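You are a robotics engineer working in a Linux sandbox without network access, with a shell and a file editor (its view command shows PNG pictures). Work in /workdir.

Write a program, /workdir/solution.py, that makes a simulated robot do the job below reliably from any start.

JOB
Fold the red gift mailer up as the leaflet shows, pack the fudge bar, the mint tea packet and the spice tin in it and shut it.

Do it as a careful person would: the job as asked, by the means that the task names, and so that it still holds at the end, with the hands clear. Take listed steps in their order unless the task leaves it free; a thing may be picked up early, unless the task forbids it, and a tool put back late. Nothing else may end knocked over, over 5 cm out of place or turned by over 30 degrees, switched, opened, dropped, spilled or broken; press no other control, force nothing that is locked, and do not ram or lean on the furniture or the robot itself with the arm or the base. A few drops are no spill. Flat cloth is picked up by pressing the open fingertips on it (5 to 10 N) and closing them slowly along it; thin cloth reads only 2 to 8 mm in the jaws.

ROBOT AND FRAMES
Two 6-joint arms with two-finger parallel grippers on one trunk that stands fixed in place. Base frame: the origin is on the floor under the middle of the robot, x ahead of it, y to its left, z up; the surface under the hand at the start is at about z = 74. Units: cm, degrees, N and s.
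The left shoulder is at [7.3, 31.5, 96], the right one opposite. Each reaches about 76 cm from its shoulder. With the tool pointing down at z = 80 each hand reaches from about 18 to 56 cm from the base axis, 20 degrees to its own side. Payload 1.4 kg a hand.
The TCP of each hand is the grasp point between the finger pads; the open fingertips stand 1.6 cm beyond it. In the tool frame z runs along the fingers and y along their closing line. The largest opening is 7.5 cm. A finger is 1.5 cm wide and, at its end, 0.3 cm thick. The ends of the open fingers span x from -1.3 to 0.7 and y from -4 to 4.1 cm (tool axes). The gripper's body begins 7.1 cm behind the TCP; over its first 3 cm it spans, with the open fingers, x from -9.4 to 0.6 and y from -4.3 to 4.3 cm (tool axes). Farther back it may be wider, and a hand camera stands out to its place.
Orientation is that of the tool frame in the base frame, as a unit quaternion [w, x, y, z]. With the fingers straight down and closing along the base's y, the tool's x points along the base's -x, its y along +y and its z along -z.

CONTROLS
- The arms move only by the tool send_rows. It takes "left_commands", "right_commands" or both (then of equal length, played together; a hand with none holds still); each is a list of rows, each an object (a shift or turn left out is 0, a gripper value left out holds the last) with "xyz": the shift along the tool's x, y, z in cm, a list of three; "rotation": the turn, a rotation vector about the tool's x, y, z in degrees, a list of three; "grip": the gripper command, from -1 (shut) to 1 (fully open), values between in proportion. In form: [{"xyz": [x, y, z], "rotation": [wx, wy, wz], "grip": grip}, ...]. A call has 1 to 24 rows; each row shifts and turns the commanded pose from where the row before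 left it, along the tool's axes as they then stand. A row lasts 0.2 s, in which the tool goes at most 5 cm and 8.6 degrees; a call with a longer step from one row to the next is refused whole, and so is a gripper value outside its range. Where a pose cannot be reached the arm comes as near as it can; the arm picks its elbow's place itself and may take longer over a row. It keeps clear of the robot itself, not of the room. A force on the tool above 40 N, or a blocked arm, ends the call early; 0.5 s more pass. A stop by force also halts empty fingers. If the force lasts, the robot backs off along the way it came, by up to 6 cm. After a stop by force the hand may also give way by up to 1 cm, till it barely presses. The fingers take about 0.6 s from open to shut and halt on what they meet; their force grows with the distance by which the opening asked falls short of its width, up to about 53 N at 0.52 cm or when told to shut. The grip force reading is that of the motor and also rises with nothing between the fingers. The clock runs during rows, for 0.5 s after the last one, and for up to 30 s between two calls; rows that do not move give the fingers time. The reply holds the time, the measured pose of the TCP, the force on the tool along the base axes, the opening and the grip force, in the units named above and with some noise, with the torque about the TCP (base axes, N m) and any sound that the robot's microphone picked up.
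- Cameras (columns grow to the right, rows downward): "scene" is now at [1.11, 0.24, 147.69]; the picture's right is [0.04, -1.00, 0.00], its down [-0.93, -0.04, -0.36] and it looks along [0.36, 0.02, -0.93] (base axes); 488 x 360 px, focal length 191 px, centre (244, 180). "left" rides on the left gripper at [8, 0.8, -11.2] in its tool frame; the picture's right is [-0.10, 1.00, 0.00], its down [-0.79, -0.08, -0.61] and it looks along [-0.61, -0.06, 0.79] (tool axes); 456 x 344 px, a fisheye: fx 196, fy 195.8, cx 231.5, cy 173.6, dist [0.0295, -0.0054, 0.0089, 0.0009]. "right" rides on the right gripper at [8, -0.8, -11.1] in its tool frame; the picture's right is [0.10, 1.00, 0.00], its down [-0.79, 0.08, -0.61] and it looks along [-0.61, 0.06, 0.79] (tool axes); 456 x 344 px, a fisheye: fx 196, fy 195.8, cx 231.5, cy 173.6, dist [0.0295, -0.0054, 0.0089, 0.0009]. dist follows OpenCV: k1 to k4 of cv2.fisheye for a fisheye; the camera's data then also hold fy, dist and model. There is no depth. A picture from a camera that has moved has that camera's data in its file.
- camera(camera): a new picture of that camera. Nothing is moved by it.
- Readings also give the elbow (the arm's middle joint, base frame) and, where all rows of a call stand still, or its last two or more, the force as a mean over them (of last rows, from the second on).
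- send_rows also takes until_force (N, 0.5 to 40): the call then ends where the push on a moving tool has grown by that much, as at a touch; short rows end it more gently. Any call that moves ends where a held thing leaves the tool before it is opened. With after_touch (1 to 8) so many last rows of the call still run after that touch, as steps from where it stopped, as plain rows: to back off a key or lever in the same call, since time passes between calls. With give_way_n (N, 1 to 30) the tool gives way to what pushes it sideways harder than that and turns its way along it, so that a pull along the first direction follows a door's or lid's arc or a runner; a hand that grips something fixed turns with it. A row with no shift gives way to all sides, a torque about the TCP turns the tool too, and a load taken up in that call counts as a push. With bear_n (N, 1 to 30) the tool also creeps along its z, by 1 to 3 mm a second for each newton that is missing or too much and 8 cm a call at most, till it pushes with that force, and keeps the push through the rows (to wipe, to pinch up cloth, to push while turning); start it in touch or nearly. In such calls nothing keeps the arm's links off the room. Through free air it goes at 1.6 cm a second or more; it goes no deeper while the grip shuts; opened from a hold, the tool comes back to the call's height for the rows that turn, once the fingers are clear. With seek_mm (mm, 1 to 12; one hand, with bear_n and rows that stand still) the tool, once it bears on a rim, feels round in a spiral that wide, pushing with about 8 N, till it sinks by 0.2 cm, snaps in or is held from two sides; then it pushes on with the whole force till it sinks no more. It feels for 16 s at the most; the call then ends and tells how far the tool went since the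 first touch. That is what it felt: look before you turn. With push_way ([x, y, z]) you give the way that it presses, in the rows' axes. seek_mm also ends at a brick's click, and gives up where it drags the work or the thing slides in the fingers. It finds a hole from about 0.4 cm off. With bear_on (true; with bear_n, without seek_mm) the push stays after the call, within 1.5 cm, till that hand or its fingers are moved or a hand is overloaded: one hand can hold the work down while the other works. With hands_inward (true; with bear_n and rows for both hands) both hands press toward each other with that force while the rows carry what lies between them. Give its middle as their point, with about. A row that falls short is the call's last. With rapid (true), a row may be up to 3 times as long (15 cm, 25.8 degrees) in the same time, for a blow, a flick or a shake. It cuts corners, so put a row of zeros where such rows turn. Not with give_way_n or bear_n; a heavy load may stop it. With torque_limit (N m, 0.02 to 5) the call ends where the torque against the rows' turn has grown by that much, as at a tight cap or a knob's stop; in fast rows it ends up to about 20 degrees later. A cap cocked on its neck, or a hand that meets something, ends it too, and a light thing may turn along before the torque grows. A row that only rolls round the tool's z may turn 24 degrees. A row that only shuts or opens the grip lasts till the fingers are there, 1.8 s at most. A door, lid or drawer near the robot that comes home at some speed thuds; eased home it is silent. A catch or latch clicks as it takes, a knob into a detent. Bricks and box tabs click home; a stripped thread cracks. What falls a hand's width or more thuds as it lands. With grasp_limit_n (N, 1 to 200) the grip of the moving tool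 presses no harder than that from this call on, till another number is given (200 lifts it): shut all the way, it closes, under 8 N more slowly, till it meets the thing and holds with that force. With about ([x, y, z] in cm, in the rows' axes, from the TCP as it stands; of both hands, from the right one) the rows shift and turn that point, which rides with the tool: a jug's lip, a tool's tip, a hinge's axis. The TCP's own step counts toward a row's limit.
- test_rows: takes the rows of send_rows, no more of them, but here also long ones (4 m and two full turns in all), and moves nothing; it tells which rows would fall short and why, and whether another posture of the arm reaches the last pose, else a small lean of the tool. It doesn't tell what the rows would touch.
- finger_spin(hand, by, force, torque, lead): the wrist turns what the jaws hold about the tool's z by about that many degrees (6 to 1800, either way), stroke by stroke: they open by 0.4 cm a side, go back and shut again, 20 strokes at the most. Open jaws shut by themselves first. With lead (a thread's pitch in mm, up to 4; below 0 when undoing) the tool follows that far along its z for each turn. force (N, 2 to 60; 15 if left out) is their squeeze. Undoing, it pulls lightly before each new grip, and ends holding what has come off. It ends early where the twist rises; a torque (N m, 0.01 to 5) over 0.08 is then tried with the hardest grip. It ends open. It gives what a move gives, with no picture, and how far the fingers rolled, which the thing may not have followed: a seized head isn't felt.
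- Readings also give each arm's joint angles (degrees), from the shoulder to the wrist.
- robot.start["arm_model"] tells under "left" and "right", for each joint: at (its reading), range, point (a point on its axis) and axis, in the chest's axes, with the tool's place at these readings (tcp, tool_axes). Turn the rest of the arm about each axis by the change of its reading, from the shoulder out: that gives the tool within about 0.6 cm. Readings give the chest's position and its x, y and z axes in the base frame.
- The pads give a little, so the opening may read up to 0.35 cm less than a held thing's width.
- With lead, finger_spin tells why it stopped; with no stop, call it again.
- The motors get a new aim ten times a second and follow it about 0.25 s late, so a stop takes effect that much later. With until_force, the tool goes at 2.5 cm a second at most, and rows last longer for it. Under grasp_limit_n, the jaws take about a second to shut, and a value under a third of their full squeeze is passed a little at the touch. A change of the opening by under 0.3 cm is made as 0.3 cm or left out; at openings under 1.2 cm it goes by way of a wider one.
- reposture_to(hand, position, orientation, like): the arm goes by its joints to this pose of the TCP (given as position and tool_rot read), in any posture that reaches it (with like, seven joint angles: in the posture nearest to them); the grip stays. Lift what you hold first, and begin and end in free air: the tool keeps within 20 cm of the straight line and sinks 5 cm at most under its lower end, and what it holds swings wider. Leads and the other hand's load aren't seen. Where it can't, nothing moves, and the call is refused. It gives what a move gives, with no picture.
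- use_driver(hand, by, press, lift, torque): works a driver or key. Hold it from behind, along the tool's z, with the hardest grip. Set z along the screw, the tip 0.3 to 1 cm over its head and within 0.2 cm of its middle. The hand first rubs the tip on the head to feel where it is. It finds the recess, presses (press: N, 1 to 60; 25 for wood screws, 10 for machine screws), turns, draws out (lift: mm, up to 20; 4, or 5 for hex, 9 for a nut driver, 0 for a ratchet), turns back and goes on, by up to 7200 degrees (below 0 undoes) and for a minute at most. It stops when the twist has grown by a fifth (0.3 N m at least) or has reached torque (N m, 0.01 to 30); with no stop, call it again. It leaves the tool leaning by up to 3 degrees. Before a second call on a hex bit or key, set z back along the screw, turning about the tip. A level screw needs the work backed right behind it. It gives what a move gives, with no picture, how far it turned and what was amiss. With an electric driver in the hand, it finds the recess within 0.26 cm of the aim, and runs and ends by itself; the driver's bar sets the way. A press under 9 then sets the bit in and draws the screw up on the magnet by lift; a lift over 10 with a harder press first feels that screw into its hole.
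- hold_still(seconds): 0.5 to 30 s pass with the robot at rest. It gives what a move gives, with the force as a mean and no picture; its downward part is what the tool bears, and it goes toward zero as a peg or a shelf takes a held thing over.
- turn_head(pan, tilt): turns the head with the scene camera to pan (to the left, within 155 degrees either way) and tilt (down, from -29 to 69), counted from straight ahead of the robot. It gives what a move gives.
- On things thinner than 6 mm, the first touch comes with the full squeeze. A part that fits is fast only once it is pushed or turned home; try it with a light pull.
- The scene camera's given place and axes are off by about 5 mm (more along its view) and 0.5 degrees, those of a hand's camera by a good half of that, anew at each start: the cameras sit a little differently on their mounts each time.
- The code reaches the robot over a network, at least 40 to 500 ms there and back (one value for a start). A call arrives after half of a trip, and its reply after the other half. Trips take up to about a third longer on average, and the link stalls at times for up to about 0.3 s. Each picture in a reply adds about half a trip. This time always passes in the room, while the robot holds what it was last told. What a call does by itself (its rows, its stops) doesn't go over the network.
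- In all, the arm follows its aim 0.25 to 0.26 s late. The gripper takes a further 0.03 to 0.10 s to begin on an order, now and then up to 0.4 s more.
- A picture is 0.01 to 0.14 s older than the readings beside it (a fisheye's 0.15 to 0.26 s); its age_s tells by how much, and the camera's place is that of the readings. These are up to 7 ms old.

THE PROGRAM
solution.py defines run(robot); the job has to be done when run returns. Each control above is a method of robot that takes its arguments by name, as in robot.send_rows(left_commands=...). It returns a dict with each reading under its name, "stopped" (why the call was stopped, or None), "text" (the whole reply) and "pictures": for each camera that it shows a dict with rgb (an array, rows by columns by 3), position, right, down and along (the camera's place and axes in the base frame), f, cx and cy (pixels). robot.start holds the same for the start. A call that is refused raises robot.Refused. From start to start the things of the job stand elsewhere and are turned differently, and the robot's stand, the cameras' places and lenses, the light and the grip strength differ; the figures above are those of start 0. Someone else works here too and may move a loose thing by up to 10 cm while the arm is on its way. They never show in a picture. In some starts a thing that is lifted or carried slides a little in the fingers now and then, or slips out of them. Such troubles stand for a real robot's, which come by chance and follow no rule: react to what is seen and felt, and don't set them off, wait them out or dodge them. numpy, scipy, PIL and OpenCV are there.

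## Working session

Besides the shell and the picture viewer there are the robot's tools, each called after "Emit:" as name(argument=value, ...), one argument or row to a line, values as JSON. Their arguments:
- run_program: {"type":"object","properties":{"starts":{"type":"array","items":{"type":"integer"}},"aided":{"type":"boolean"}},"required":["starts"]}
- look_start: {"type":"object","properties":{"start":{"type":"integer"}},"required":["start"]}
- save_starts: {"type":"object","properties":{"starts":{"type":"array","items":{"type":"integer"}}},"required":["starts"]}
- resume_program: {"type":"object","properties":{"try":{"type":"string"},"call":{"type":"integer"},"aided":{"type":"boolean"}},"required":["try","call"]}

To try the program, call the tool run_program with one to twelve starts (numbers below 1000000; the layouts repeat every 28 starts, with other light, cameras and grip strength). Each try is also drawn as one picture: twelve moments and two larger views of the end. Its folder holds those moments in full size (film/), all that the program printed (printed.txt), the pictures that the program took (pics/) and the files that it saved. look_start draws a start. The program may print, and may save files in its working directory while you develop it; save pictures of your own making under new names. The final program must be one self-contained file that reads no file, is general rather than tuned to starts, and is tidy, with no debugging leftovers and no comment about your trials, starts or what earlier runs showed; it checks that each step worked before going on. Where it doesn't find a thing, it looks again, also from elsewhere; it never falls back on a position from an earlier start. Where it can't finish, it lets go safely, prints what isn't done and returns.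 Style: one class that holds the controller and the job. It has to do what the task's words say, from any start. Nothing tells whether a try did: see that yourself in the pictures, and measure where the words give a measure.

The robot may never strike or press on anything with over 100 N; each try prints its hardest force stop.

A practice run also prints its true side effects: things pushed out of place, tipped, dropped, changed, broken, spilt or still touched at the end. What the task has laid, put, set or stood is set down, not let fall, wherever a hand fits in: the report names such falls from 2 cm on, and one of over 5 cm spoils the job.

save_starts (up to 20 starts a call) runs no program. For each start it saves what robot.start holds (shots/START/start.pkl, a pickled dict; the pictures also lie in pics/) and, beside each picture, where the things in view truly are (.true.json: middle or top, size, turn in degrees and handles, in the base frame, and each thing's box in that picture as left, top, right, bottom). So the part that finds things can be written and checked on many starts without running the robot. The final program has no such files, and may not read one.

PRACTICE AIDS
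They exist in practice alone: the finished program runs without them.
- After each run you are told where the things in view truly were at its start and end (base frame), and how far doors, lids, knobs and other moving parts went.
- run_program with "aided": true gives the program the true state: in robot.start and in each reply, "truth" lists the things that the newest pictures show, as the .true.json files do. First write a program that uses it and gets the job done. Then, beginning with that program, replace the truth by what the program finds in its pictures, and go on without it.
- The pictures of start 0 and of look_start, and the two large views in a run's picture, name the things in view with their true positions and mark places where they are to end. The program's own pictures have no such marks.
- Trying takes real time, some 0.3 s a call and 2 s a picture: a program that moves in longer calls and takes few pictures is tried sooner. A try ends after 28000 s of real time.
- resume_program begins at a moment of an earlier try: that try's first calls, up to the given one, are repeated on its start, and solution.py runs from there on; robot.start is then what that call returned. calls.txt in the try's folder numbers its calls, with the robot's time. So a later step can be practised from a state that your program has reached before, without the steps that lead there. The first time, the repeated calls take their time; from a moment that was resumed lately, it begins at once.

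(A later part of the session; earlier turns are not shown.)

```bash
cd /workdir; cat src/40_fold.py
```

```text
    # ---------------------------------------------------------------- holding and lifting panels

    def hold(self, hand, x, y, rot, grip=-1, force=21.):
        """Pins the mailer to the table with the fingertips, no harder than the soft arm can bear."""
        self.travel(hand, dict(at=(x, y, self.headroom()), rot=rot), offset=NOSE, grip=grip)
        q = self.route(hand, [self.placed(hand, dict(at=(x, y, 0)))], NOSE)[-1][0]
        force = min(force, 11.8 / np.linalg.norm(self.compliance(hand, q, NOSE)[2]))
        self.work(hand, dict(at=(x, y, 2.3)), dict(at=(x, y, .3), pace=.5), dict(push=(0, 0, -force)), offset=NOSE)
        self.pinned[hand] = -force * UP, NOSE
        self.expect_tip(False)
        before = self.x[:2].copy()
        self.look(1.5)
        self.log(f'hold {force:.0f}', hand, NOSE)
        if np.linalg.norm(self.x[:2] - before) > 2.5:
            raise Trouble('the blank has moved')

    def headroom(self):
        """The height at which the fingers pass over the base, which the lid's weight may tip up."""
        return 14. if self.angle('front') > 45 else 9.

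    def unhold(self, hand):
        self.pinned.pop(hand, None)
        x, y, _ = self.local(hand, NOSE)
        self.work(hand, dict(at=(x, y, .5)), dict(at=(x, y, self.headroom())), offset=NOSE)

    def wait(self, seconds):
        self.note(self.robot.hold_still(seconds=seconds))

    def urge(self, hand, stop, offset, most, step=2.):
        """Pushes harder and harder, up to some force, while a stiff crease keeps the finger short of a stop."""
        way = unit(stop['push'])
        for force in np.arange(np.linalg.norm(stop['push']), most, step):
            if (stop['at'] - self.local(hand, offset)) @ way > .15:
                self.work(hand, dict(stop, push=force * way, rows=3), offset=offset)

    def review(self, name, rest):
        """Aims farther next time if a crease was bent, but sprang back to less than it should rest at."""
        short = rest - self.angle(name)
        self.beyond[name] += np.clip(short / .62, 0, 9) * (short < 35)

    def check(self, hand, offset, most):
        """Raises Trouble if card keeps a finger more than some cm from where it was sent."""
        offset = np.asarray(offset) * [1, SIDE[hand], 1]
        p, rot = self.chain(hand, self.goal[hand])[:2]
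        if np.linalg.norm(p + rot @ offset - self.point(hand, offset)) > most:
            raise Trouble(f'the {hand} hand is caught')

    def seat(self, hand, edge, outward, rot, offset, force):
        """Sets a fingertip on the table and presses it on a flat panel's edge, to lift that by friction."""
        start = edge + .9 * outward
        self.travel(hand, dict(at=start + [0, 0, 5], rot=rot), offset=offset, grip=1)
        self.work(hand, dict(at=start + [0, 0, 1.6]), dict(at=start, pace=.4), dict(push=(0, 0, -5), rows=2),
                  dict(at=edge, push=-3 * outward - 4 * UP, rows=3), dict(push=-force * outward - 6 * UP, rows=3),
                  dict(push=-force * outward, rows=2), offset=offset)
        self.log('seated', hand, offset)

    def hook_stop(self, edge, axes, side, moment, reach, depth, tilt):
        """Where a finger goes to bear on the far edge of a panel that turns about x: on its pad, or, steeper, its tip.

        side is 1 for a panel behind its crease and -1 for one in front, reach its length and tilt the pad's lean.
        """
        along = side * axes[:, 1]
        slope = np.degrees(np.arctan2(along[2], side * along[1])) % 360
        if 85 - tilt < slope < 300:
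            return dict(at=edge - depth * along, push=moment / (reach - depth) * axes[:, 2], pace=1.2)
        down, rise = np.array([0, -side * np.tan(np.radians(tilt)), -1]), np.radians(tilt + 5)
        force = moment / reach / np.sin(np.radians(slope) + rise) + np.interp(slope, (20, 55), (2.5, 0)) * (moment > 0)
        return dict(at=edge + down * np.clip(edge[2] - .1, 0, depth), pace=1,
                    push=min(force, 7) * np.array([0, -side * np.cos(rise), np.sin(rise)]))

    # ---------------------------------------------------------------- front and back walls

    def wing_stop(self, back, load=1., tip=0., moment=22., depth=2.):
        """The stop that holds the back wall at an angle by the root of a wing, with the base tipped forward."""
        edge, axes = bent('lid', (9.9, 22.85, 0), back=back, lid=self.angle('lid') + 9 * load)
        pivot, tipped = np.array([0, -5.65, 0]), about((1, 0, 0), tip)
        stop = self.hook_stop(pivot + tipped @ (edge - pivot), tipped @ axes, 1, moment * load, 17.4, depth, 5)
        return dict(stop, rot=about(UP, -np.interp(stop['at'][1], (10, 21), (0, 20))) @ aim(0, 40, 5))

    def hook_wing(self, hand):
        stop = self.wing_stop(self.angle('back'), 0)
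        behind = stop['at'] + [.8, 2, 0]
        self.travel(hand, dict(at=behind + [6, -1, 3], rot=stop['rot']), offset=FAR_PAD, grip=1)
        self.work(hand, dict(at=behind, pace=1.2), stop, dict(push=(0, np.interp(self.angle('back'), (10, 40), (-3, -1)), 0), rows=2),
                  offset=FAR_PAD)

    def leave_wing(self, hand, stops):
        """Lets the lid back along some stops, and draws the hand off to the side."""
        stops = [dict(stop, push=(0, 0, 0), pace=2) for stop in stops]
        last = stops[-1]['at']
        self.work(hand, *stops, dict(at=last + [1, 1.5, 0]), dict(at=last + [11, 1.5, 3]), offset=FAR_PAD)

    def crease_back(self, hand, force=6.):
        """Lifts the lid by friction on a wing's edge, so that its creases keep a bend."""
        self.hold(OTHER[hand], 0, -2.5, aim(0, 35))
        edge, outward = np.array([10.2, 22.66, 0]), heading(70.3)
        self.seat(hand, edge, outward, about(UP, -20) @ aim(0, 40, 5), FAR_PAD, force)
        stops = []
        for angle in (2, 5, 9, 14, 20, 26, 32, 38, 44):
            at, axes = bent('lid', edge, back=angle, lid=min(.4 * angle, 9))
            inward = min(force, 1.3 / np.tan(np.radians(max(angle - 6, 1))))
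            stops.append(dict(at=at, push=1.3 * bent('back', edge, back=1.1 * angle)[1][:, 2] - inward * unit(at * [0, 1, 1] + [6, -5.65, 0]),
                              pace=.7))
        self.work(hand, *stops, offset=FAR_PAD)
        self.log('lifted', hand, FAR_PAD)
        self.wait(3)
        at = self.local(hand, FAR_PAD)
        self.work(hand, dict(at=at + [0, 1, 0]), dict(at=at + [4, 2, 0]), dict(at=at + [12, 0, 2]), offset=FAR_PAD)
        self.expect(7, back=13, lid=0)
        self.look()
        self.unhold(OTHER[hand])

    def crease_front(self, hand):
        """Pins the front wall and lifts the rest of the blank by a wing, so that the front crease keeps a bend."""
        def lifted(angle, radius, pull):
            outward, onward = heading(angle)[[2, 0, 1]], heading(angle + 90)[[2, 0, 1]]
            return dict(at=[9.9, -5.65, 0] + radius * outward, push=pull * (outward + .5 * onward), pace=1)

        self.hold(OTHER[hand], 0, -7.8, aim(0, 25))
        back, shut = self.angle('back'), FAR_PAD * [1, .02, 1]
        self.hook_wing(hand)
        stops = [self.wing_stop(angle, 1, tip, 18, 3) for angle, tip in ((back + 2, 0), (20, 0), (30, 0), (42, 1), (52, 2), (62, 3))]
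        self.work(hand, *stops, dict(stops[-1], pad=shut), offset=FAR_PAD)
        self.set_grip(hand, -1, grasp_limit_n=30)
        self.log(f"wing held {self.reading[hand + '_gripper_width']}", hand, shut)
        self.work(hand, lifted(52, 22.8, 2), lifted(62, 23.6, 2.5), lifted(73, 24, 2.5), offset=shut)
        self.log('tipped', hand, shut)
        self.wait(4)
        self.work(hand, lifted(58, 23.6, 1), offset=shut)
        self.unhold(OTHER[hand])
        self.work(hand, dict(lifted(54, 23.6, 0), pad=FAR_PAD), offset=shut, grasp_limit_n=200)
        self.leave_wing(hand, [self.wing_stop(angle, 0, tip) for angle, tip in ((30, 22), (24, 12), (18, 5), (15, 0))])
        self.expect(8, front=20, back=22)
        self.look(2)

    def front_stop(self, angle, moment=22.):
        edge, axes = bent('front', (4, -12.95, 0), front=angle)
        tilt, depth = np.interp(angle, (25, 70), (3, 12)), np.clip(edge[2] - .4, .3, 1.7)
        return dict(self.hook_stop(edge, axes, -1, moment, 7.3, depth, tilt), rot=about(UP, tilt - 12) @ aim(0, 25, -tilt))

    def fold_front(self, hand):
        """Sweeps the front wall well past upright, since it springs back."""
        self.hold(OTHER[hand], 4, 3.6, aim(0, 35, 8))
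        start, target = self.angle('front'), 138 + self.beyond['front']
        if start < 8:
            return self.unhold(OTHER[hand])
        first = self.front_stop(start, 0)
        self.travel(hand, dict(first, at=(23, -6, 12)), dict(first, at=first['at'] + [0, -.3, 6]), offset=NEAR_PAD, grip=1)
        self.work(hand, dict(at=first['at'] + [0, -1.2, 2.5]), dict(at=first['at'] + [0, -1.2, 0], pace=1), dict(first, pace=.6),
                  dict(push=(0, 3, 0), rows=2),
                  *[self.front_stop(angle) for angle in np.linspace(start + 5, target, 14)], offset=NEAR_PAD)
        self.urge(hand, self.front_stop(target), NEAR_PAD, 9)
        self.log('over', hand, NEAR_PAD)
        self.wait(8)
        self.log('held', hand, NEAR_PAD)
        stops = [self.front_stop(angle, 0) for angle in np.linspace(target, 55, 6)]
        self.work(hand, *stops, dict(at=stops[-1]['at'] + [3, -1, 7]), dict(at=(20, -10, 14)), offset=NEAR_PAD)
        self.expect(8, front=78)
        self.look()
        self.review('front', 80)
        self.unhold(OTHER[hand])

    def sweep_wing(self, hand, target):
        start = self.angle('back')
        self.hook_wing(hand)
        self.work(hand, self.wing_stop(start + 3), *[self.wing_stop(angle) for angle in np.linspace(start + 14, target, 10)],
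                  offset=FAR_PAD)
        self.log('swept', hand, FAR_PAD)

    def raise_back(self, hand, target=72):
        """Sweeps the back wall up by a wing, as far as the lid keeps clear of a hand on the base."""
        self.hold(OTHER[hand], 4, -1.5, aim(0, 35))
        self.sweep_wing(hand, target)
        self.wait(3)
        self.leave_wing(hand, [self.wing_stop(angle, 0) for angle in np.linspace(target, .5 * target, 6)])
        self.expect(9, back=32)
        self.expect(4, lid=self.angle('lid'))
        self.look()
        self.unhold(OTHER[hand])

    def back_stop(self, angle, moment=24.):
        at, axes = bent('back', (7, 11.7, -.3), back=angle)
        return dict(at=at, push=moment / 6 * axes[:, 2], pace=1)

    def fold_back(self, hand):
        """Sweeps the back wall over by a wing, then slides down onto the wall itself and presses it nearly flat."""
        self.hold(OTHER[hand], 20.6, 0, aim(-90), grip=.2, force=26)
        self.hooked, target = hand, 155 + self.beyond['back']
        self.sweep_wing(hand, 130)
        at, axes = bent('lid', (7, 19, -.3), back=132, lid=self.angle('lid') + 9)
        self.work(hand, dict(self.wing_stop(130), pad=NOSE), dict(at=at, push=1.8 * axes[:, 2], pace=1), self.back_stop(134),
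                  offset=FAR_PAD)
        self.log('slid', hand, NOSE)
        self.work(hand, *[self.back_stop(angle) for angle in np.linspace(140, target, 4)], offset=NOSE)
        self.log('over', hand, NOSE)
        self.urge(hand, self.back_stop(target), NOSE, 22)
        self.log(f'urged {np.linalg.norm(self.force[hand]):.0f}', hand, NOSE)
        self.wait(8)
        stops = [dict(self.back_stop(angle, 0), rot=aim(0, 45, lean)) for angle, lean in ((145, 5), (130, 8), (115, 15))]
        self.work(hand, *stops, dict(self.back_stop(115), at=stops[-1]['at'] + [4, 0, 0], push=(0, 0, 0)), offset=NOSE)
        self.log('back', hand, NOSE)
        self.work(hand, dict(at=(17, 5, 7)), dict(at=(22, 3, 10), rot=aim(0, 40)), offset=NOSE)
        self.expect(8, back=92)
        self.expect(4, lid=0)
        self.expect(6, front=self.angle('front') + 5)
        for side in HANDS:
            self.expect(15, side, back_ear=-22)
        self.look(1)
        self.review('back', 92)
        self.unhold(OTHER[hand])

    # ---------------------------------------------------------------- ears and sides

    def take_front(self, hand, force=14.):
        """Holds the mailer by its front wall, upright and pressed on the table, and draws it to the best place."""
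        if self.front_holder == hand:
            return
        self.free_hands()
        rot = aim(0, 38, self.angle('front') - 87 if self.done else -3)
        self.travel(hand, dict(at=(18, -6, 14), rot=rot), grip=.2)
        self.look(1)
        y = bent('front', (0, -11.5, 0), front=self.angle('front'))[0][1]
        upright = y if self.done else -5.9
        self.work(hand, dict(at=(4, y, 9.5)), dict(at=(3.2, y, 4.2), pace=1.2), dict(at=(3.2, upright, 4.2), pace=.5))
        self.set_grip(hand, -1, grasp_limit_n=200)
        self.front_holder = hand
        if np.abs(self.x[:2] - BOX_PLACE).max() > 1 or abs(np.cos(self.x[5])) > .04:
            self.x[[0, 1, 5]] = *BOX_PLACE, -np.pi / 2
            self.work(hand, dict(at=(3.2, upright, 4.2), rot=rot, pace=.7))
        self.work(hand, dict(push=(0, 0, -force)))
        self.pinned[hand] = -force * UP, TIP
        self.expect(3, front=self.angle('front') if self.done else 87)
        self.look(1)
        self.log(f"front held {self.reading[hand + '_gripper_width']}", hand)

    def leave_front(self):
        hand, self.front_holder = self.front_holder, None
        self.pinned.pop(hand, None)
        x, y, z = self.local(hand)
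        self.work(hand, dict(at=(x, y, z)))
        self.set_grip(hand, .2)
        self.work(hand, dict(at=(x + 1, y - .5, 9.5)), dict(at=(18, y, 14)))
        if not self.done:
            self.expect(6, front=80)

    def free_hands(self):
        if self.front_holder:
            self.leave_front()
        self.park(*HANDS)

    def ear_stop(self, wall, angle, load=1.):
        """The finger bears low on the ear, where it bends the wall least."""
        side, height = -1 if wall == 'front' else 1, 1.3
        at, axes = bent(wall + '_ear', (13, side * (5.65 + height), -.6), **{wall: self.angle(wall), wall + '_ear': angle})
        yaw = np.interp(angle, (60, 150), (0, -25) if wall == 'back' else (0, -6))
        push = np.interp(angle, (80, 130), (2.4, 1.8)) * (axes[:, 2] + np.interp(angle, (50, 110), (.1, -.3)) * UP)
        return dict(at=at, rot=about(UP, yaw) @ aim(-90, 60), push=load * push, pace=1)

    def lean_back(self, hand):
        """Leans the back wall outward a little, so that its ears don't drag on the flat sides."""
        self.travel(hand, dict(at=(18, 0, 9), rot=about(UP, -50) @ aim(-90, 58)), grip=-1)
        self.work(hand, dict(at=(7, 1.5, 6)), dict(at=(7, 6.6, 5.3), pace=1), dict(at=(7, 2, 6)), dict(at=(20, 1, 9)))
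        self.expect(6, back=min(self.angle('back') - 8, 80))
        self.look()

    def fold_ear(self, hand, wall):
        """Pokes an ear round, well into the box, since it springs back."""
        self.take_front(OTHER[hand])
        if wall == 'back' and self.angle('back') > 84:
            self.lean_back(hand)
        name = f'{hand} {wall} ear'
        start, target = self.angle(name), 156 + min(self.beyond[name], 14)
        first = self.ear_stop(wall, start - 8, 0)
        first['at'] += [0, (-1 if wall == 'front' else 1) * (1.5 - 1.5 * np.sin(np.radians(min(start, 0)))), 0]
        self.travel(hand, dict(first, at=first['at'] + [7, 0, 3]), grip=-1)
        stops = [self.ear_stop(wall, angle) for angle in np.linspace(start, target - 12, 10)]
        self.work(hand, dict(first, pace=1.5), *stops[:6])
        if np.linalg.norm(stops[5]['at'] - self.local(hand)) > 2.2:
            self.work(hand, dict(at=self.local(hand) + [9, 0, 2]))
            self.expect(4, back=self.angle('back') + 8 * (wall == 'back'))
            return self.look()
        self.work(hand, *stops[6:])
        self.urge(hand, self.ear_stop(wall, target, .6), TIP, 4, .5)
        self.log('over', hand)
        self.wait(6)
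        self.log('held', hand)
        stops = [dict(self.ear_stop(wall, angle, 0), pace=2) for angle in np.linspace(target - 20, 75, 4)]
        self.work(hand, *stops, dict(at=stops[-1]['at'] + [9, 0, 3]))
        self.expect(6, hand, **{wall + '_ear': 93})
        if wall == 'back' and not self.done:
            self.expect(5, back=self.angle('back') - 3)
        self.look()
        self.review(name, 92)

    def crease_side(self, hand, target=57., force=7., y=-3.):
        """Lifts a side's far edge by friction, so that it stays high enough for a finger to get under."""
        def stop(angle, along, across):
            at, axes = bent('inner', (24.2, y, .1), top=.27 * angle, inner=.73 * angle)
            return dict(at=at, rot=aim(-90, 9, -angle / 4), push=across * axes[:, 2] - along * axes[:, 0], pace=.6)

        pad = np.array([.1, -3.75, 1.6])
        self.seat(hand, np.array([24.2, y, 0]), np.array([1, 0, 0]), aim(-90, 9), pad, force)
        self.work(hand, *[stop(angle, np.interp(angle, (20, 55), (force, 3)), 1.9) for angle in np.linspace(4, target, 9)], offset=pad)
        self.log('lifted', hand, pad)
        self.wait(3)
        self.work(hand, *[dict(stop(angle, 0, 0), pace=1.5) for angle in (.7 * target, .4 * target)], offset=pad)
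        self.work(hand, dict(at=self.local(hand, pad) + [8, 0, 1]), dict(at=(33, y, 8)), offset=pad)
        self.expect(10, hand, inner=20)
        self.expect(2, hand, top=0, outer=0)
        self.look()

    def open_wing(self, hand):
        """Pushes a wing backward, out of the way of the rising side."""
        def stop(angle):
            at, _ = bent('wing', (13, 19, .7), back=self.angle('back'), lid=min(self.angle('lid'), 0), wing=angle)
            return dict(at=at, rot=about(UP, -5) @ aim(-120, 68), pace=1)

        first = stop(max(self.angle(hand + ' wing'), 5) + 25)
        self.travel(hand, dict(first, at=first['at'] + [9, -1, 0]), grip=-1)
        self.work(hand, dict(first, pace=2), stop(0), dict(stop(-28), push=(0, 1, 0)))
        self.log('opened', hand)
        self.work(hand, stop(0), dict(at=first['at'] + [9, 0, 0]))
        self.expect(7, hand, wing=-8)
        self.expect(3, lid=self.angle('lid') - 2)
        self.look()

    def straighten_back(self, hand):
        """Pushes the back wall nearly upright again from under the wing; its crease's friction keeps it there."""
        behind = bent('back', (0, 9.1, -2.2), back=max(self.angle('back'), 65))[0][1]
        last = dict(at=np.array([7.6, 6.7 - np.radians(self.beyond['upright']) * 3.3, 3.3]), push=np.array([0, -1.5, 0]), pace=.7)
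        self.travel(hand, dict(at=(17, 1, 7), rot=about(UP, 2) @ aim(-90, 73)), grip=-1)
        self.work(hand, dict(at=(11.5, behind, 3.7), pace=1.5), dict(at=(7.6, behind, 3.3), pace=1.5), last)
        self.urge(hand, last, TIP, 4, 1)
        self.log('straight', hand)
        self.work(hand, dict(at=(7.6, 8, 3.3)), dict(at=(11.5, 8, 3.7)), dict(at=(20, -1, 8)))
        self.expect(5, back=87)
        self.look()
        self.beyond['upright'] += np.clip(87 - self.angle('back'), -4, 4)

    def roll_side(self, hand, y=-2.3):
        """Raises an outer wall, then rolls its inner wall over between the fingers and squeezes it home."""
        def under(outer, radius):
            at, axes = bent('outer', (9.33 + radius, y, -.2), outer=outer)
            return dict(at=at, push=14 / radius * axes[:, 2], pace=.9)

        def over(roll, top, radius, lean, width=0.):
            way, face = heading(90 + roll)[[0, 2, 1]], heading(roll)[[0, 2, 1]]
            at = np.array([9.33, y, 7.45]) + .68 * heading(90 + top)[[0, 2, 1]] + radius * way + CARD / 2 * face
            width = max(width, (9.55 - at[0]) / np.cos(np.radians(lean)))
            return dict(at=at, rot=aim(-90, lean, -21), pad=np.array([0, width / 2, 1.6]), pace=.7,
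                        push=-face * np.interp(roll, (10, 35), (2, 15 / (radius + .6))) * [roll < 90, 0, 1])

        self.travel(hand, dict(at=(29, y, 3), rot=aim(-90, 55, -20)), grip=-1)
        self.work(hand, dict(at=(25, y, .9)), dict(at=(19, y, 1.1), pace=1.5))
        self.log('under', hand)
        self.work(hand, *[under(*stage) for stage in ((25, 8), (38, 6.5), (50, 6), (62, 6), (75, 6), (87, 6.5))])
        self.log('up', hand)
        self.check(hand, TIP, 1)
        last = TIP
        for stage in ((8, 0, 1.5, 55, 3), (35, 20, 1.6, 50, 3.5), (55, 38, 1.6, 42, 3.5), (75, 55, 1.6, 32, 3.5),
                      (100, 75, 1.7, 20), (120, 85, 2.2, 12), (135, 88, 3.5, 8), (150, 88, 4.5, 3, 3.3)):
            stop = over(*stage)
            self.work(hand, stop, offset=last)
            last = stop['pad']
            self.log(f"{stage[0]} {self.reading[hand + '_gripper_width']}", hand, last)
            self.check(hand, last, 2)
        self.work(hand, dict(at=(8.2, -1.3, 1.1), rot=aim(-90, 0, -21), pace=.6))
        self.set_grip(hand, -1, grasp_limit_n=30)
        self.work(hand, dict(at=(8.6, -1.3, 1.1), rows=6))
        self.log(f"squeezed {self.reading[hand + '_gripper_width']}", hand)

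    def latch_side(self, hand, clicks):
        """Pinches a rolled side, which brings its tabs over their slots, and draws it down till they click."""
        grasp = dict(at=(8.8, -1.3, 3.6), rot=aim(-90, 0, -21))
        squeeze = 5
        for _ in range(3):
            self.set_grip(hand, -.45)
            self.work(hand, dict(grasp, pace=1.5))
            self.set_grip(hand, -1, grasp_limit_n=squeeze)
            self.wait(1)
            self.log(f"pinch {squeeze} {self.reading[hand + '_finger_force']}", hand)
            for force in (8, 14, 20, 24, 28, 32):
                if self.clicks < clicks + 2 and self.local(hand)[2] > 2:
                    self.work(hand, dict(grasp, push=-force * UP, rows=3))
            self.log(f"drawn {np.linalg.norm(self.force[hand]):.0f} {self.reading[hand + '_gripper_width']} {self.reading[hand + '_finger_force']}", hand)
            squeeze += 3 * (self.local(hand)[2] <= 2)
            self.work(hand, dict(at=self.local(hand), rows=2))
            if self.clicks > clicks:
                break
        x = self.local(hand)[0] + .1
        self.set_grip(hand, -.3, grasp_limit_n=200)
        self.work(hand, dict(at=(x, -1.3, 9.5)), dict(at=(x + 1, -1.5, 11)), dict(at=(22, -4, 13)))
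        if self.clicks > clicks:
            self.done.add(hand)
            self.expect(.5, hand, outer=89.7, top=80.5, inner=99, front_ear=89.5, back_ear=89.5)
            self.expect(1, front=89.5, back=89.5)
        else:
            self.expect(8, hand, outer=88, top=65, inner=112)
        self.look()
```

```bash
cd /workdir; cat src/25_table.py src/30_start.py src/50_pack.py
```

```text
    # ---------------------------------------------------------------- the table, the leaflet and the treats

    def survey(self, view):
        """Finds the table's near edge as a line x = a + b y, and the leaflet's outline on the table."""
        ys = np.arange(-50, 50.1)
        a, b = np.meshgrid(np.arange(16, 40, .25), np.linspace(-.08, .08, 17))
        lines = np.stack(np.broadcast_arrays(a[..., None] + b[..., None] * ys, ys, TABLE), -1)
        inner, outer = (self.pixels(view, lines + [step, 0, 0]) for step in (.8, -.8))
        wood = np.hypot(sample(view['warm'], inner), sample(view['yellow'], inner)) < .15
        steps = np.clip(sample(view['light'], inner) - sample(view['light'], outer), -.2, .5) * wood * sample(view['clear'], outer)
        best = steps.sum(2).argmax()
        self.edge = np.array([a.flat[best], b.flat[best]])
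        grid = self.table_grid(.5, 0)
        pixel = self.pixels(view, grid)
        paper = (sample(view['warm'] + view['yellow'], pixel) < -.27) & (sample(view['clear'], pixel) > 0)
        paper &= (grid[..., 0] > self.edge[0] + 30) & (np.abs(grid[..., 1]) < 48)
        _, labels, stats, _ = cv2.connectedComponentsWithStats(paper.astype(np.uint8))
        large = np.isin(labels, 1 + np.flatnonzero(stats[1:, cv2.CC_STAT_AREA] > 300))
        outline = cv2.convexHull(np.argwhere(large.T).astype(np.int32)) if large.any() else np.array([[-1, -1]])
        inside = cv2.fillConvexPoly(np.zeros(large.shape, np.uint8), outline, 1)
        self.leaflet_map = (cv2.distanceTransform(1 - inside, cv2.DIST_L2, 5) - cv2.distanceTransform(inside, cv2.DIST_L2, 5)) / 2

    def from_leaflet(self, points):
        cells = np.clip((points[..., :2] - [5, -70]) * 2, 0, [179, 279]).astype(int)
        return self.leaflet_map[cells[..., 1], cells[..., 0]]

    def from_edge(self, points):
        return points[..., 0] - self.edge[0] - self.edge[1] * points[..., 1]

    def match_treat(self, view, name, grid, yaws):
        """Slides a treat's shape over its colour on a grid of places; gives the best score and (x, y, yaw)."""
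        pixel, cell = self.pixels(view, grid), grid[0, 1, 0] - grid[0, 0, 0]
        warm, yellow, clear = (sample(view[key], pixel) for key in ('warm', 'yellow', 'clear'))
        wood = (clear > 0) & (np.hypot(warm, yellow) < .25)
        if wood.any():
            warm, yellow = warm - np.median(warm[wood]), yellow - np.median(yellow[wood])
        green = np.clip(-warm / .3 - .3, 0, 1) * (yellow > -.2)
        if name == 'mint tea packet':
            colour = green
        elif name == 'fudge bar':
            colour = np.clip(-(warm + yellow) / .16 - .4, 0, 1) * (warm > -.27)
        else:
            colour = np.clip(yellow / .4, -.2, 1) * (np.abs(warm) < .15)
        blot = np.ones((1 + 2 * round(.4 / cell),) * 2, np.uint8)
        colour = cv2.morphologyEx((colour * clear).astype(np.float32), cv2.MORPH_CLOSE, blot)
        reach = round(6.5 / cell)
        places = np.stack(np.meshgrid(*[np.arange(-reach, reach + 1) * cell] * 2), -1)
        ray = (grid.mean((0, 1)) - self.place_camera(view)[0])
        allowed = (self.from_leaflet(grid) > 2) & (self.from_edge(grid) > -1) & (np.abs(grid[..., 1]) < 60)
        best = 0., None
        for yaw in yaws:
            if name == 'spice tin':
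                outside = np.linalg.norm(places, axis=-1) - 1.7
            else:
                levels = np.linspace(-THICK, 0, 5)[:, None, None, None]
                outside = (np.abs((places + levels * ray[:2] / ray[2]) @ about(UP, yaw)[:2, :2]) - TREATS[name]).max(-1).min(0)
            inner, ring = np.clip(.5 - outside / cell, 0, 1), np.clip(.5 - (outside - 1.2) / cell, 0, 1)
            shape = inner / inner.sum() - (ring - inner) / (ring - inner).sum()
            scores = cv2.filter2D(colour, -1, shape.astype(np.float32), borderType=cv2.BORDER_REPLICATE) * allowed
            if scores.max() > best[0]:
                best = scores.max(), np.array([*grid.reshape(-1, 3)[scores.argmax(), :2], yaw])
        return best

    def find_treat(self, view, name, near=None, reach=5.):
        """Where a view shows a treat on the table, anywhere or near a place, or None."""
        def patch(middle, reach, cell):
            steps = np.arange(-reach, reach + cell / 2, cell)
            return np.stack(np.broadcast_arrays(middle[0] + steps, middle[1] + steps[:, None], TABLE + THICK), -1)

        grid = self.table_grid(.5, THICK) if near is None else patch(near, reach + 6, .5)
        yaws = np.zeros(1) if name == 'spice tin' else np.arange(0, 180, 15.)
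        place = self.match_treat(view, name, grid, yaws)[1]
        if place is None:
            return None
        score, place = self.match_treat(view, name, patch(place, 8, .15), place[2] + (yaws - yaws.mean()) / 7)
        self.score = score
        return place if score > (.33 if name == 'spice tin' else .5) else None

    def in_box(self, view, place):
        """Whether a treat that a view shows at a place lies in the box, in truth."""
        at = self.place_camera(view)[0]
        return self.cast(*self.unfold(self.x)[:2], at, unit([[*place[:2], TABLE + THICK] - at]))[0][0] >= 0
    # ---------------------------------------------------------------- moves in the mailer's frame

    def ground(self):
        """The mailer's frame as it would lie flat on the table."""
        return np.array([*self.x[:2], TABLE]), turn(self.x[5] * UP)

    def placed(self, hand, stop, frame=None):
        """A stop written for the right hand in the mailer's frame, as one for this hand in the base frame."""
        origin, axes = frame or self.ground()
        axes, stop = axes * [SIDE[hand], 1, 1], dict(stop)
        if 'at' in stop:
            stop['at'] = origin + axes @ np.asarray(stop['at'], float)
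        if 'rot' in stop:
            stop['rot'] = axes @ stop['rot'] * [1, SIDE[hand], 1]
        if 'push' in stop:
            stop['push'] = axes @ np.asarray(stop['push'], float)
        if 'pad' in stop:
            stop['pad'] = np.asarray(stop['pad']) * [1, SIDE[hand], 1]
        return stop

    def work(self, hand, *stops, offset=TIP, pace=2.5, grip=None, **options):
        offset = np.asarray(offset) * [1, SIDE[hand], 1]
        self.move(hand, *[self.placed(hand, stop) for stop in stops], offset=offset, pace=pace, grip=grip, **options)

    def local(self, hand, offset=TIP):
        """Where a tool point is in the mailer's frame, mirrored for the left hand."""
        origin, axes = self.ground()
        return (self.point(hand, np.asarray(offset) * [1, SIDE[hand], 1]) - origin) @ axes * [SIDE[hand], 1, 1]

    def reach(self, hand, *stops, offset=TIP, grip=None, **options):
        """Takes a hand by its joints through stops in the base frame."""
        goals = [self.posture(hand, stop['at'], stop['rot'], offset) for stop in stops]
        if any(goal is None for goal in goals):
            raise Trouble(f"the {hand} hand cannot reach {np.round(stops[-1]['at']).tolist()}")
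        self.play({hand: self.swing(hand, goals, grip)}, **options)

    def travel(self, hand, *stops, offset=TIP, grip=None, frame=None, **options):
        self.reach(hand, *[self.placed(hand, stop, frame) for stop in stops], offset=np.asarray(offset) * [1, SIDE[hand], 1],
                   grip=grip, **options)

    def square(self, x=0., y=0.):
        """The frame of a mailer that lies at (x, y) with its lid away from the robot."""
        return np.array([x, y, TABLE]), about(UP, -90)

    def park(self, *hands):
        routes = {}
        for hand in hands:
            stop = self.placed(hand, dict(at=(44, 29, 17), rot=aim(-90, 10, -10)), self.square())
            if np.linalg.norm(self.point(hand) - stop['at']) > 2:
                routes[hand] = self.swing(hand, [self.posture(hand, stop['at'], stop['rot'])], 1)
        if routes:
            self.play(routes)

    # ---------------------------------------------------------------- finding the blank

    def find_blank(self):
        """Finds the flat blank from the head, wherever it lies and however it is turned."""
        view = self.shoot('scene')
        self.x[:2] = 42, 0
        self.x = self.search(view, range(0, 360, 4))
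        self.doubt(3)
        result = self.fit([view])
        if result['share'] < .5:
            raise Trouble('the blank is not in sight')
        self.accept([view], result)
        return view

    def calibrate(self):
        """Learns the errors of the arms and the cameras from pictures of the flat blank, which must lie still."""
        self.park(*HANDS)
        self.reading = self.robot.turn_head(pan=0, tilt=60)
        self.find_blank()
        origin, axes = self.frame()
        middle = origin + axes @ [0, 5, 0]
        frame = self.square(np.clip(middle[0] - 4, 35, 38), np.clip(middle[1], -4, 4))
        views = []
        for hand in HANDS:
            for at, rot in (((8, 6, 10), aim(0, 40, -20)), ((2, 2, 12), aim(0, 15)), ((3, 8, 10), aim(-90, 0, -15)),
                            ((9, 4, 8), aim(-60, 10, 5)), ((8, 4, 9), aim(-150, 25))):
                self.travel(hand, dict(at=at, rot=rot), frame=frame)
                views.append(self.steady_shot(hand))
            self.park(hand)
        views.append(self.find_blank())
        result = self.fit(views, (14, 12, 10, 8, 6, 5, 4, 3, 3, 2, 2, 1.5, 1.5, 1.5), fingers=True)
        self.log(f"calibrated {result['share']:.2f}")
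        if result['share'] > .7 and np.abs(self.frame()[0] - origin).max() < 1 and np.abs(self.frame()[1] - axes).max() < .05:
            self.accept(views, result)
            self.survey(views[-1])
            self.blank_place = self.work_place()

    # ---------------------------------------------------------------- handling the treats

    def locate(self, name):
        """Looks for a treat on the table from the head, then from each hand."""
        for pan in (0, 35, -35):
            self.reading = self.robot.turn_head(pan=pan, tilt=60)
            place = self.find_treat(self.shoot('scene'), name)
            if place is not None:
                break
        if pan:
            self.reading = self.robot.turn_head(pan=0, tilt=60)
        for hand, x, y in [(hand, x, y) for hand in HANDS for x, y in ((46, 48), (44, 32), (28, 36))]:
            if place is None:
                self.travel(hand, dict(at=(x, y, 18), rot=aim(-70, 5, -15)), frame=self.square())
                place = self.find_treat(self.steady_shot(hand), name, self.point(hand), 12)
                self.park(hand)
        if place is None:
            raise Trouble(f'the {name} is nowhere to be seen')
        self.treats[name] = place

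    def steady_shot(self, hand):
        self.set_grip(hand, None)
        return self.shoot(hand)

    def homeward(self, hand, place):
        """Distance and azimuth from a place to an arm's base."""
        way = complex(*(self.arms[hand]['points'][0, :2] - place[:2]))
        return abs(way), np.degrees(np.angle(way))

    def grip_stop(self, place, grasp, height=0.):
        """The stop of the fingertips for a treat at (x, y, yaw)."""
        _, flip, skew, lean = grasp
        return dict(at=np.array([*place[:2], TABLE + height]), rot=leaning(place[2] + flip + skew, lean))

    def can_grasp(self, place, grasp):
        return all(self.can_reach(grasp[0], **self.grip_stop(place, grasp, height)) for height in (0, 9))

    def choose_grasp(self, name, square):
        """The best grasp (hand, flip, skew, lean) of a treat; square ones alone will do for packing it."""
        place, options = self.treats[name], []
        round_one = name == 'spice tin'
        for hand in HANDS:
            distance, home = self.homeward(hand, place)
            for flip in np.arange(0, 360, 15 if round_one else 180):
                for skew in (0,) if round_one else (0, -8, 8) if square else (0, -8, 8, -16, 16):
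                    aside = abs((place[2] + flip + skew - home + 180) % 360 - 180)
                    for lean in (28, 24, 32) if square else (28, 36, 15, 5, -8, -20):
                        cost = .15 * abs(skew) + .05 * abs(lean - 28) + .02 * aside + .1 * distance
                        options += [(cost, (hand, flip, skew, lean))] * bool(aside < 115 and distance < 66)
        return next((grasp for _, grasp in sorted(options) if self.can_grasp(place, grasp)), None)

    def pick(self, name, grasp):
        """Takes a treat gently, after a close look at it. Tells whether the hand has it."""
        hand = grasp[0]
        self.reach(hand, self.grip_stop(self.treats[name], grasp, 9), offset=NOSE, grip=1)
        for height in (6, 3):
            self.move(hand, self.grip_stop(self.treats[name], grasp, height), offset=NOSE)
            before, place = self.treats[name], self.find_treat(self.steady_shot(hand), name, self.treats[name])
            self.log(f'{name} {np.round(before, 1)} seen {place if place is None else np.round(place, 1)} {self.score:.2f} {grasp[2:]}')
            if place is None or np.linalg.norm(place[:2] - before[:2]) > 3:
                return self.retreat(hand)
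            self.treats[name] = np.r_[place[:2], before[2] + (place[2] - before[2] + 90) % 180 - 90]
        place = self.treats[name]
        self.move(hand, self.grip_stop(place, grasp, 2.6), dict(self.grip_stop(place, grasp), pace=.6), dict(push=-2.5 * UP, rows=2),
                  offset=NOSE)
        touch = self.point(hand, NOSE)[2] - TABLE
        if touch < 1.2:
            self.move(hand, dict(self.grip_stop(place, grasp, touch + .35), rows=2), offset=NOSE)
            self.set_grip(hand, -1, grasp_limit_n=4)
            self.wait(1)
            self.log(f"gripped {self.reading[hand + '_gripper_width']} {self.reading[hand + '_finger_force']} {touch:.1f}", hand, NOSE)
            if self.holds(hand, name):
                return True
        return self.retreat(hand)

    def holds(self, hand, name):
        return -.7 < self.reading[hand + '_gripper_width'] - 2 * TREATS[name][1] < 1.2

    def retreat(self, hand, height=10.):
        """Opens a hand, lifts it straight up and parks it."""
        self.set_grip(hand, 1, grasp_limit_n=200)
        self.move(hand, dict(at=[*self.point(hand, NOSE)[:2], TABLE + height]), offset=NOSE)
        self.park(hand)

    def carry(self, hand, name, *stops):
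        """Moves a treat, and tells whether the hand still has it."""
        try:
            self.move(hand, *stops, offset=NOSE, pace=2, carrying=True)
        except Trouble as trouble:
            self.log(str(trouble))
            return False
        return self.holds(hand, name)

    def shift_treat(self, name, grasp, room):
        """Sets a treat down where there is room, lengthwise toward the shoulder."""
        hand, flip, skew, _ = grasp
        others = [place[:2] for other, place in self.treats.items() if other != name]
        spots = [np.array([x, -SIDE[hand] * y]) for x in np.arange(max(self.edge[0] + 8, 36), 55) for y in range(30, 49)]
        spots.sort(key=lambda spot: .05 * np.linalg.norm(spot - self.treats[name][:2]) + max(8 - room(spot), 0)
                   + sum(2 * max(12 - np.linalg.norm(spot - other), 0) for other in others))
        places = [np.r_[spot, self.homeward(hand, spot)[1] - flip - skew] for spot in spots]
        place = next(place for place in places if self.can_grasp(place, grasp))
        if self.pick(name, grasp):
            if self.carry(hand, name, self.grip_stop(self.treats[name], grasp, 3.5), self.grip_stop(place, grasp, 3.5)):
                self.carry(hand, name, dict(self.grip_stop(place, grasp, .4), pace=.6), dict(push=-1.5 * UP, rows=2))
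            self.log('set', hand, NOSE)
            self.retreat(hand, 7)

    def rake(self, name):
        """Draws a far treat toward a shoulder, with the shut fingers over its far edge."""
        place = self.treats[name]
        hand = min(HANDS, key=lambda hand: self.homeward(hand, place))
        distance, home = self.homeward(hand, place)
        depth = min(TREATS[name] / (np.abs(heading(home - place[2])[:2]) + 1e-6))

        def stop(beyond, height):
            return dict(at=np.array([*place[:2], TABLE + height]) - (depth + beyond) * heading(home), rot=rot)

        for beyond, lean, side in [(beyond, lean, side) for beyond in (3, 2, 1, 0) for lean in (40, 50, 60) for side in (1, -1)]:
            rot = about(heading(home + 90), lean) @ aim(home + 90 * side * SIDE[hand])
            body = stop(beyond, 0)['at'] + np.vstack(self.hand_hulls(0)) @ rot.T
            if self.from_leaflet(body).min() > 1 and all(self.can_reach(hand, **stop(beyond, height)) for height in (1, 5)):
                self.reach(hand, stop(beyond - 6, 10), offset=NOSE, grip=-1)
                self.move(hand, stop(beyond, 4), dict(stop(beyond, .7), pace=.6), dict(stop(51 - distance, .7), pace=1), offset=NOSE)
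                self.log(f'raked {beyond} {lean}', hand, NOSE)
                self.move(hand, stop(53 - distance, 3), stop(53 - distance, 11), offset=NOSE)
                return self.park(hand)
        raise Trouble(f'the {name} is out of reach')

    def clear_table(self, goal):
        """Moves the treats that would be in the way to the table's sides."""
        poses = [(complex(*self.x[:2]), self.x[5])] + [push[5:] for push in self.plan_pushes(goal)]
        taken = np.concatenate([place + np.exp(1j * yaw) * self.outline() for place, yaw in poses]
                               + [goal[0] - 1j * np.array([35 - 16j, 35 + 2j, 22 + 24j, -22 + 24j, -35 + 2j, -35 - 16j])])
        taken = cv2.convexHull(np.column_stack([taken.real, taken.imag]).astype(np.float32))
        for name in TREATS:
            self.locate(name)
        for name in sorted(TREATS, key=lambda name: self.treats[name][0]):
            self.stage(name, lambda at: -cv2.pointPolygonTest(taken, (float(at[0]), float(at[1])), True))

    def stage(self, name, room):
        """Makes sure that a treat lies where there is room and where a square grasp gets it. Gives that grasp."""
        for _ in range(6):
            self.locate(name)
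            grasp = self.choose_grasp(name, True)
            if grasp and room(self.treats[name]) > 5:
                return grasp
            grasp = grasp or self.choose_grasp(name, False)
            if grasp:
                self.shift_treat(name, grasp, room)
            else:
                self.rake(name)
        raise Trouble(f'the {name} cannot be moved aside')

    def pack(self, name):
        """Lays a treat in the box."""
        def stop(x, y, z):
            origin, axes = self.ground()
            return dict(at=origin + axes @ [x, y, z], rot=leaning(np.degrees(self.x[5]) - 90, grasp[3]))

        grasp = self.stage(name, lambda at: np.abs(at[1] - self.x[1]) - 17)
        if not self.pick(name, grasp):
            return
        hand, (x, level) = grasp[0], PACKED_AT[name]
        beside = 22 * np.sign(self.x[1] - self.treats[name][1])
        if not self.carry(hand, name, self.grip_stop(self.treats[name], grasp, 3.5), stop(beside, -1, 3.5)):
            return self.retreat(hand)
        self.look()
        laid = self.carry(hand, name, stop(beside, -1, 9.8), stop(x, -1, 9.8), stop(x, -.5, 8.6), dict(stop(x, .5, level + 2.8), pace=1))
        if laid:
            self.carry(hand, name, dict(stop(x, .5, level + .3), pace=.6), dict(push=-1.5 * UP, rows=2))
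        self.log('laid', hand, NOSE)
        self.set_grip(hand, (2 * TREATS[name][1] + .9) / 3.75 - 1, grasp_limit_n=200)
        x, y, z = (self.point(hand, NOSE) - self.ground()[0]) @ self.ground()[1]
        self.move(hand, stop(x, y, max(z, level + 2.5)), stop(x, min(y, -1), 10), stop(beside, -2, 11), offset=NOSE, pace=1.5)
        self.park(hand)
        view = self.look()
        place = self.find_treat(view, name)
        if laid if place is None else self.in_box(view, place):
            del self.treats[name]
```

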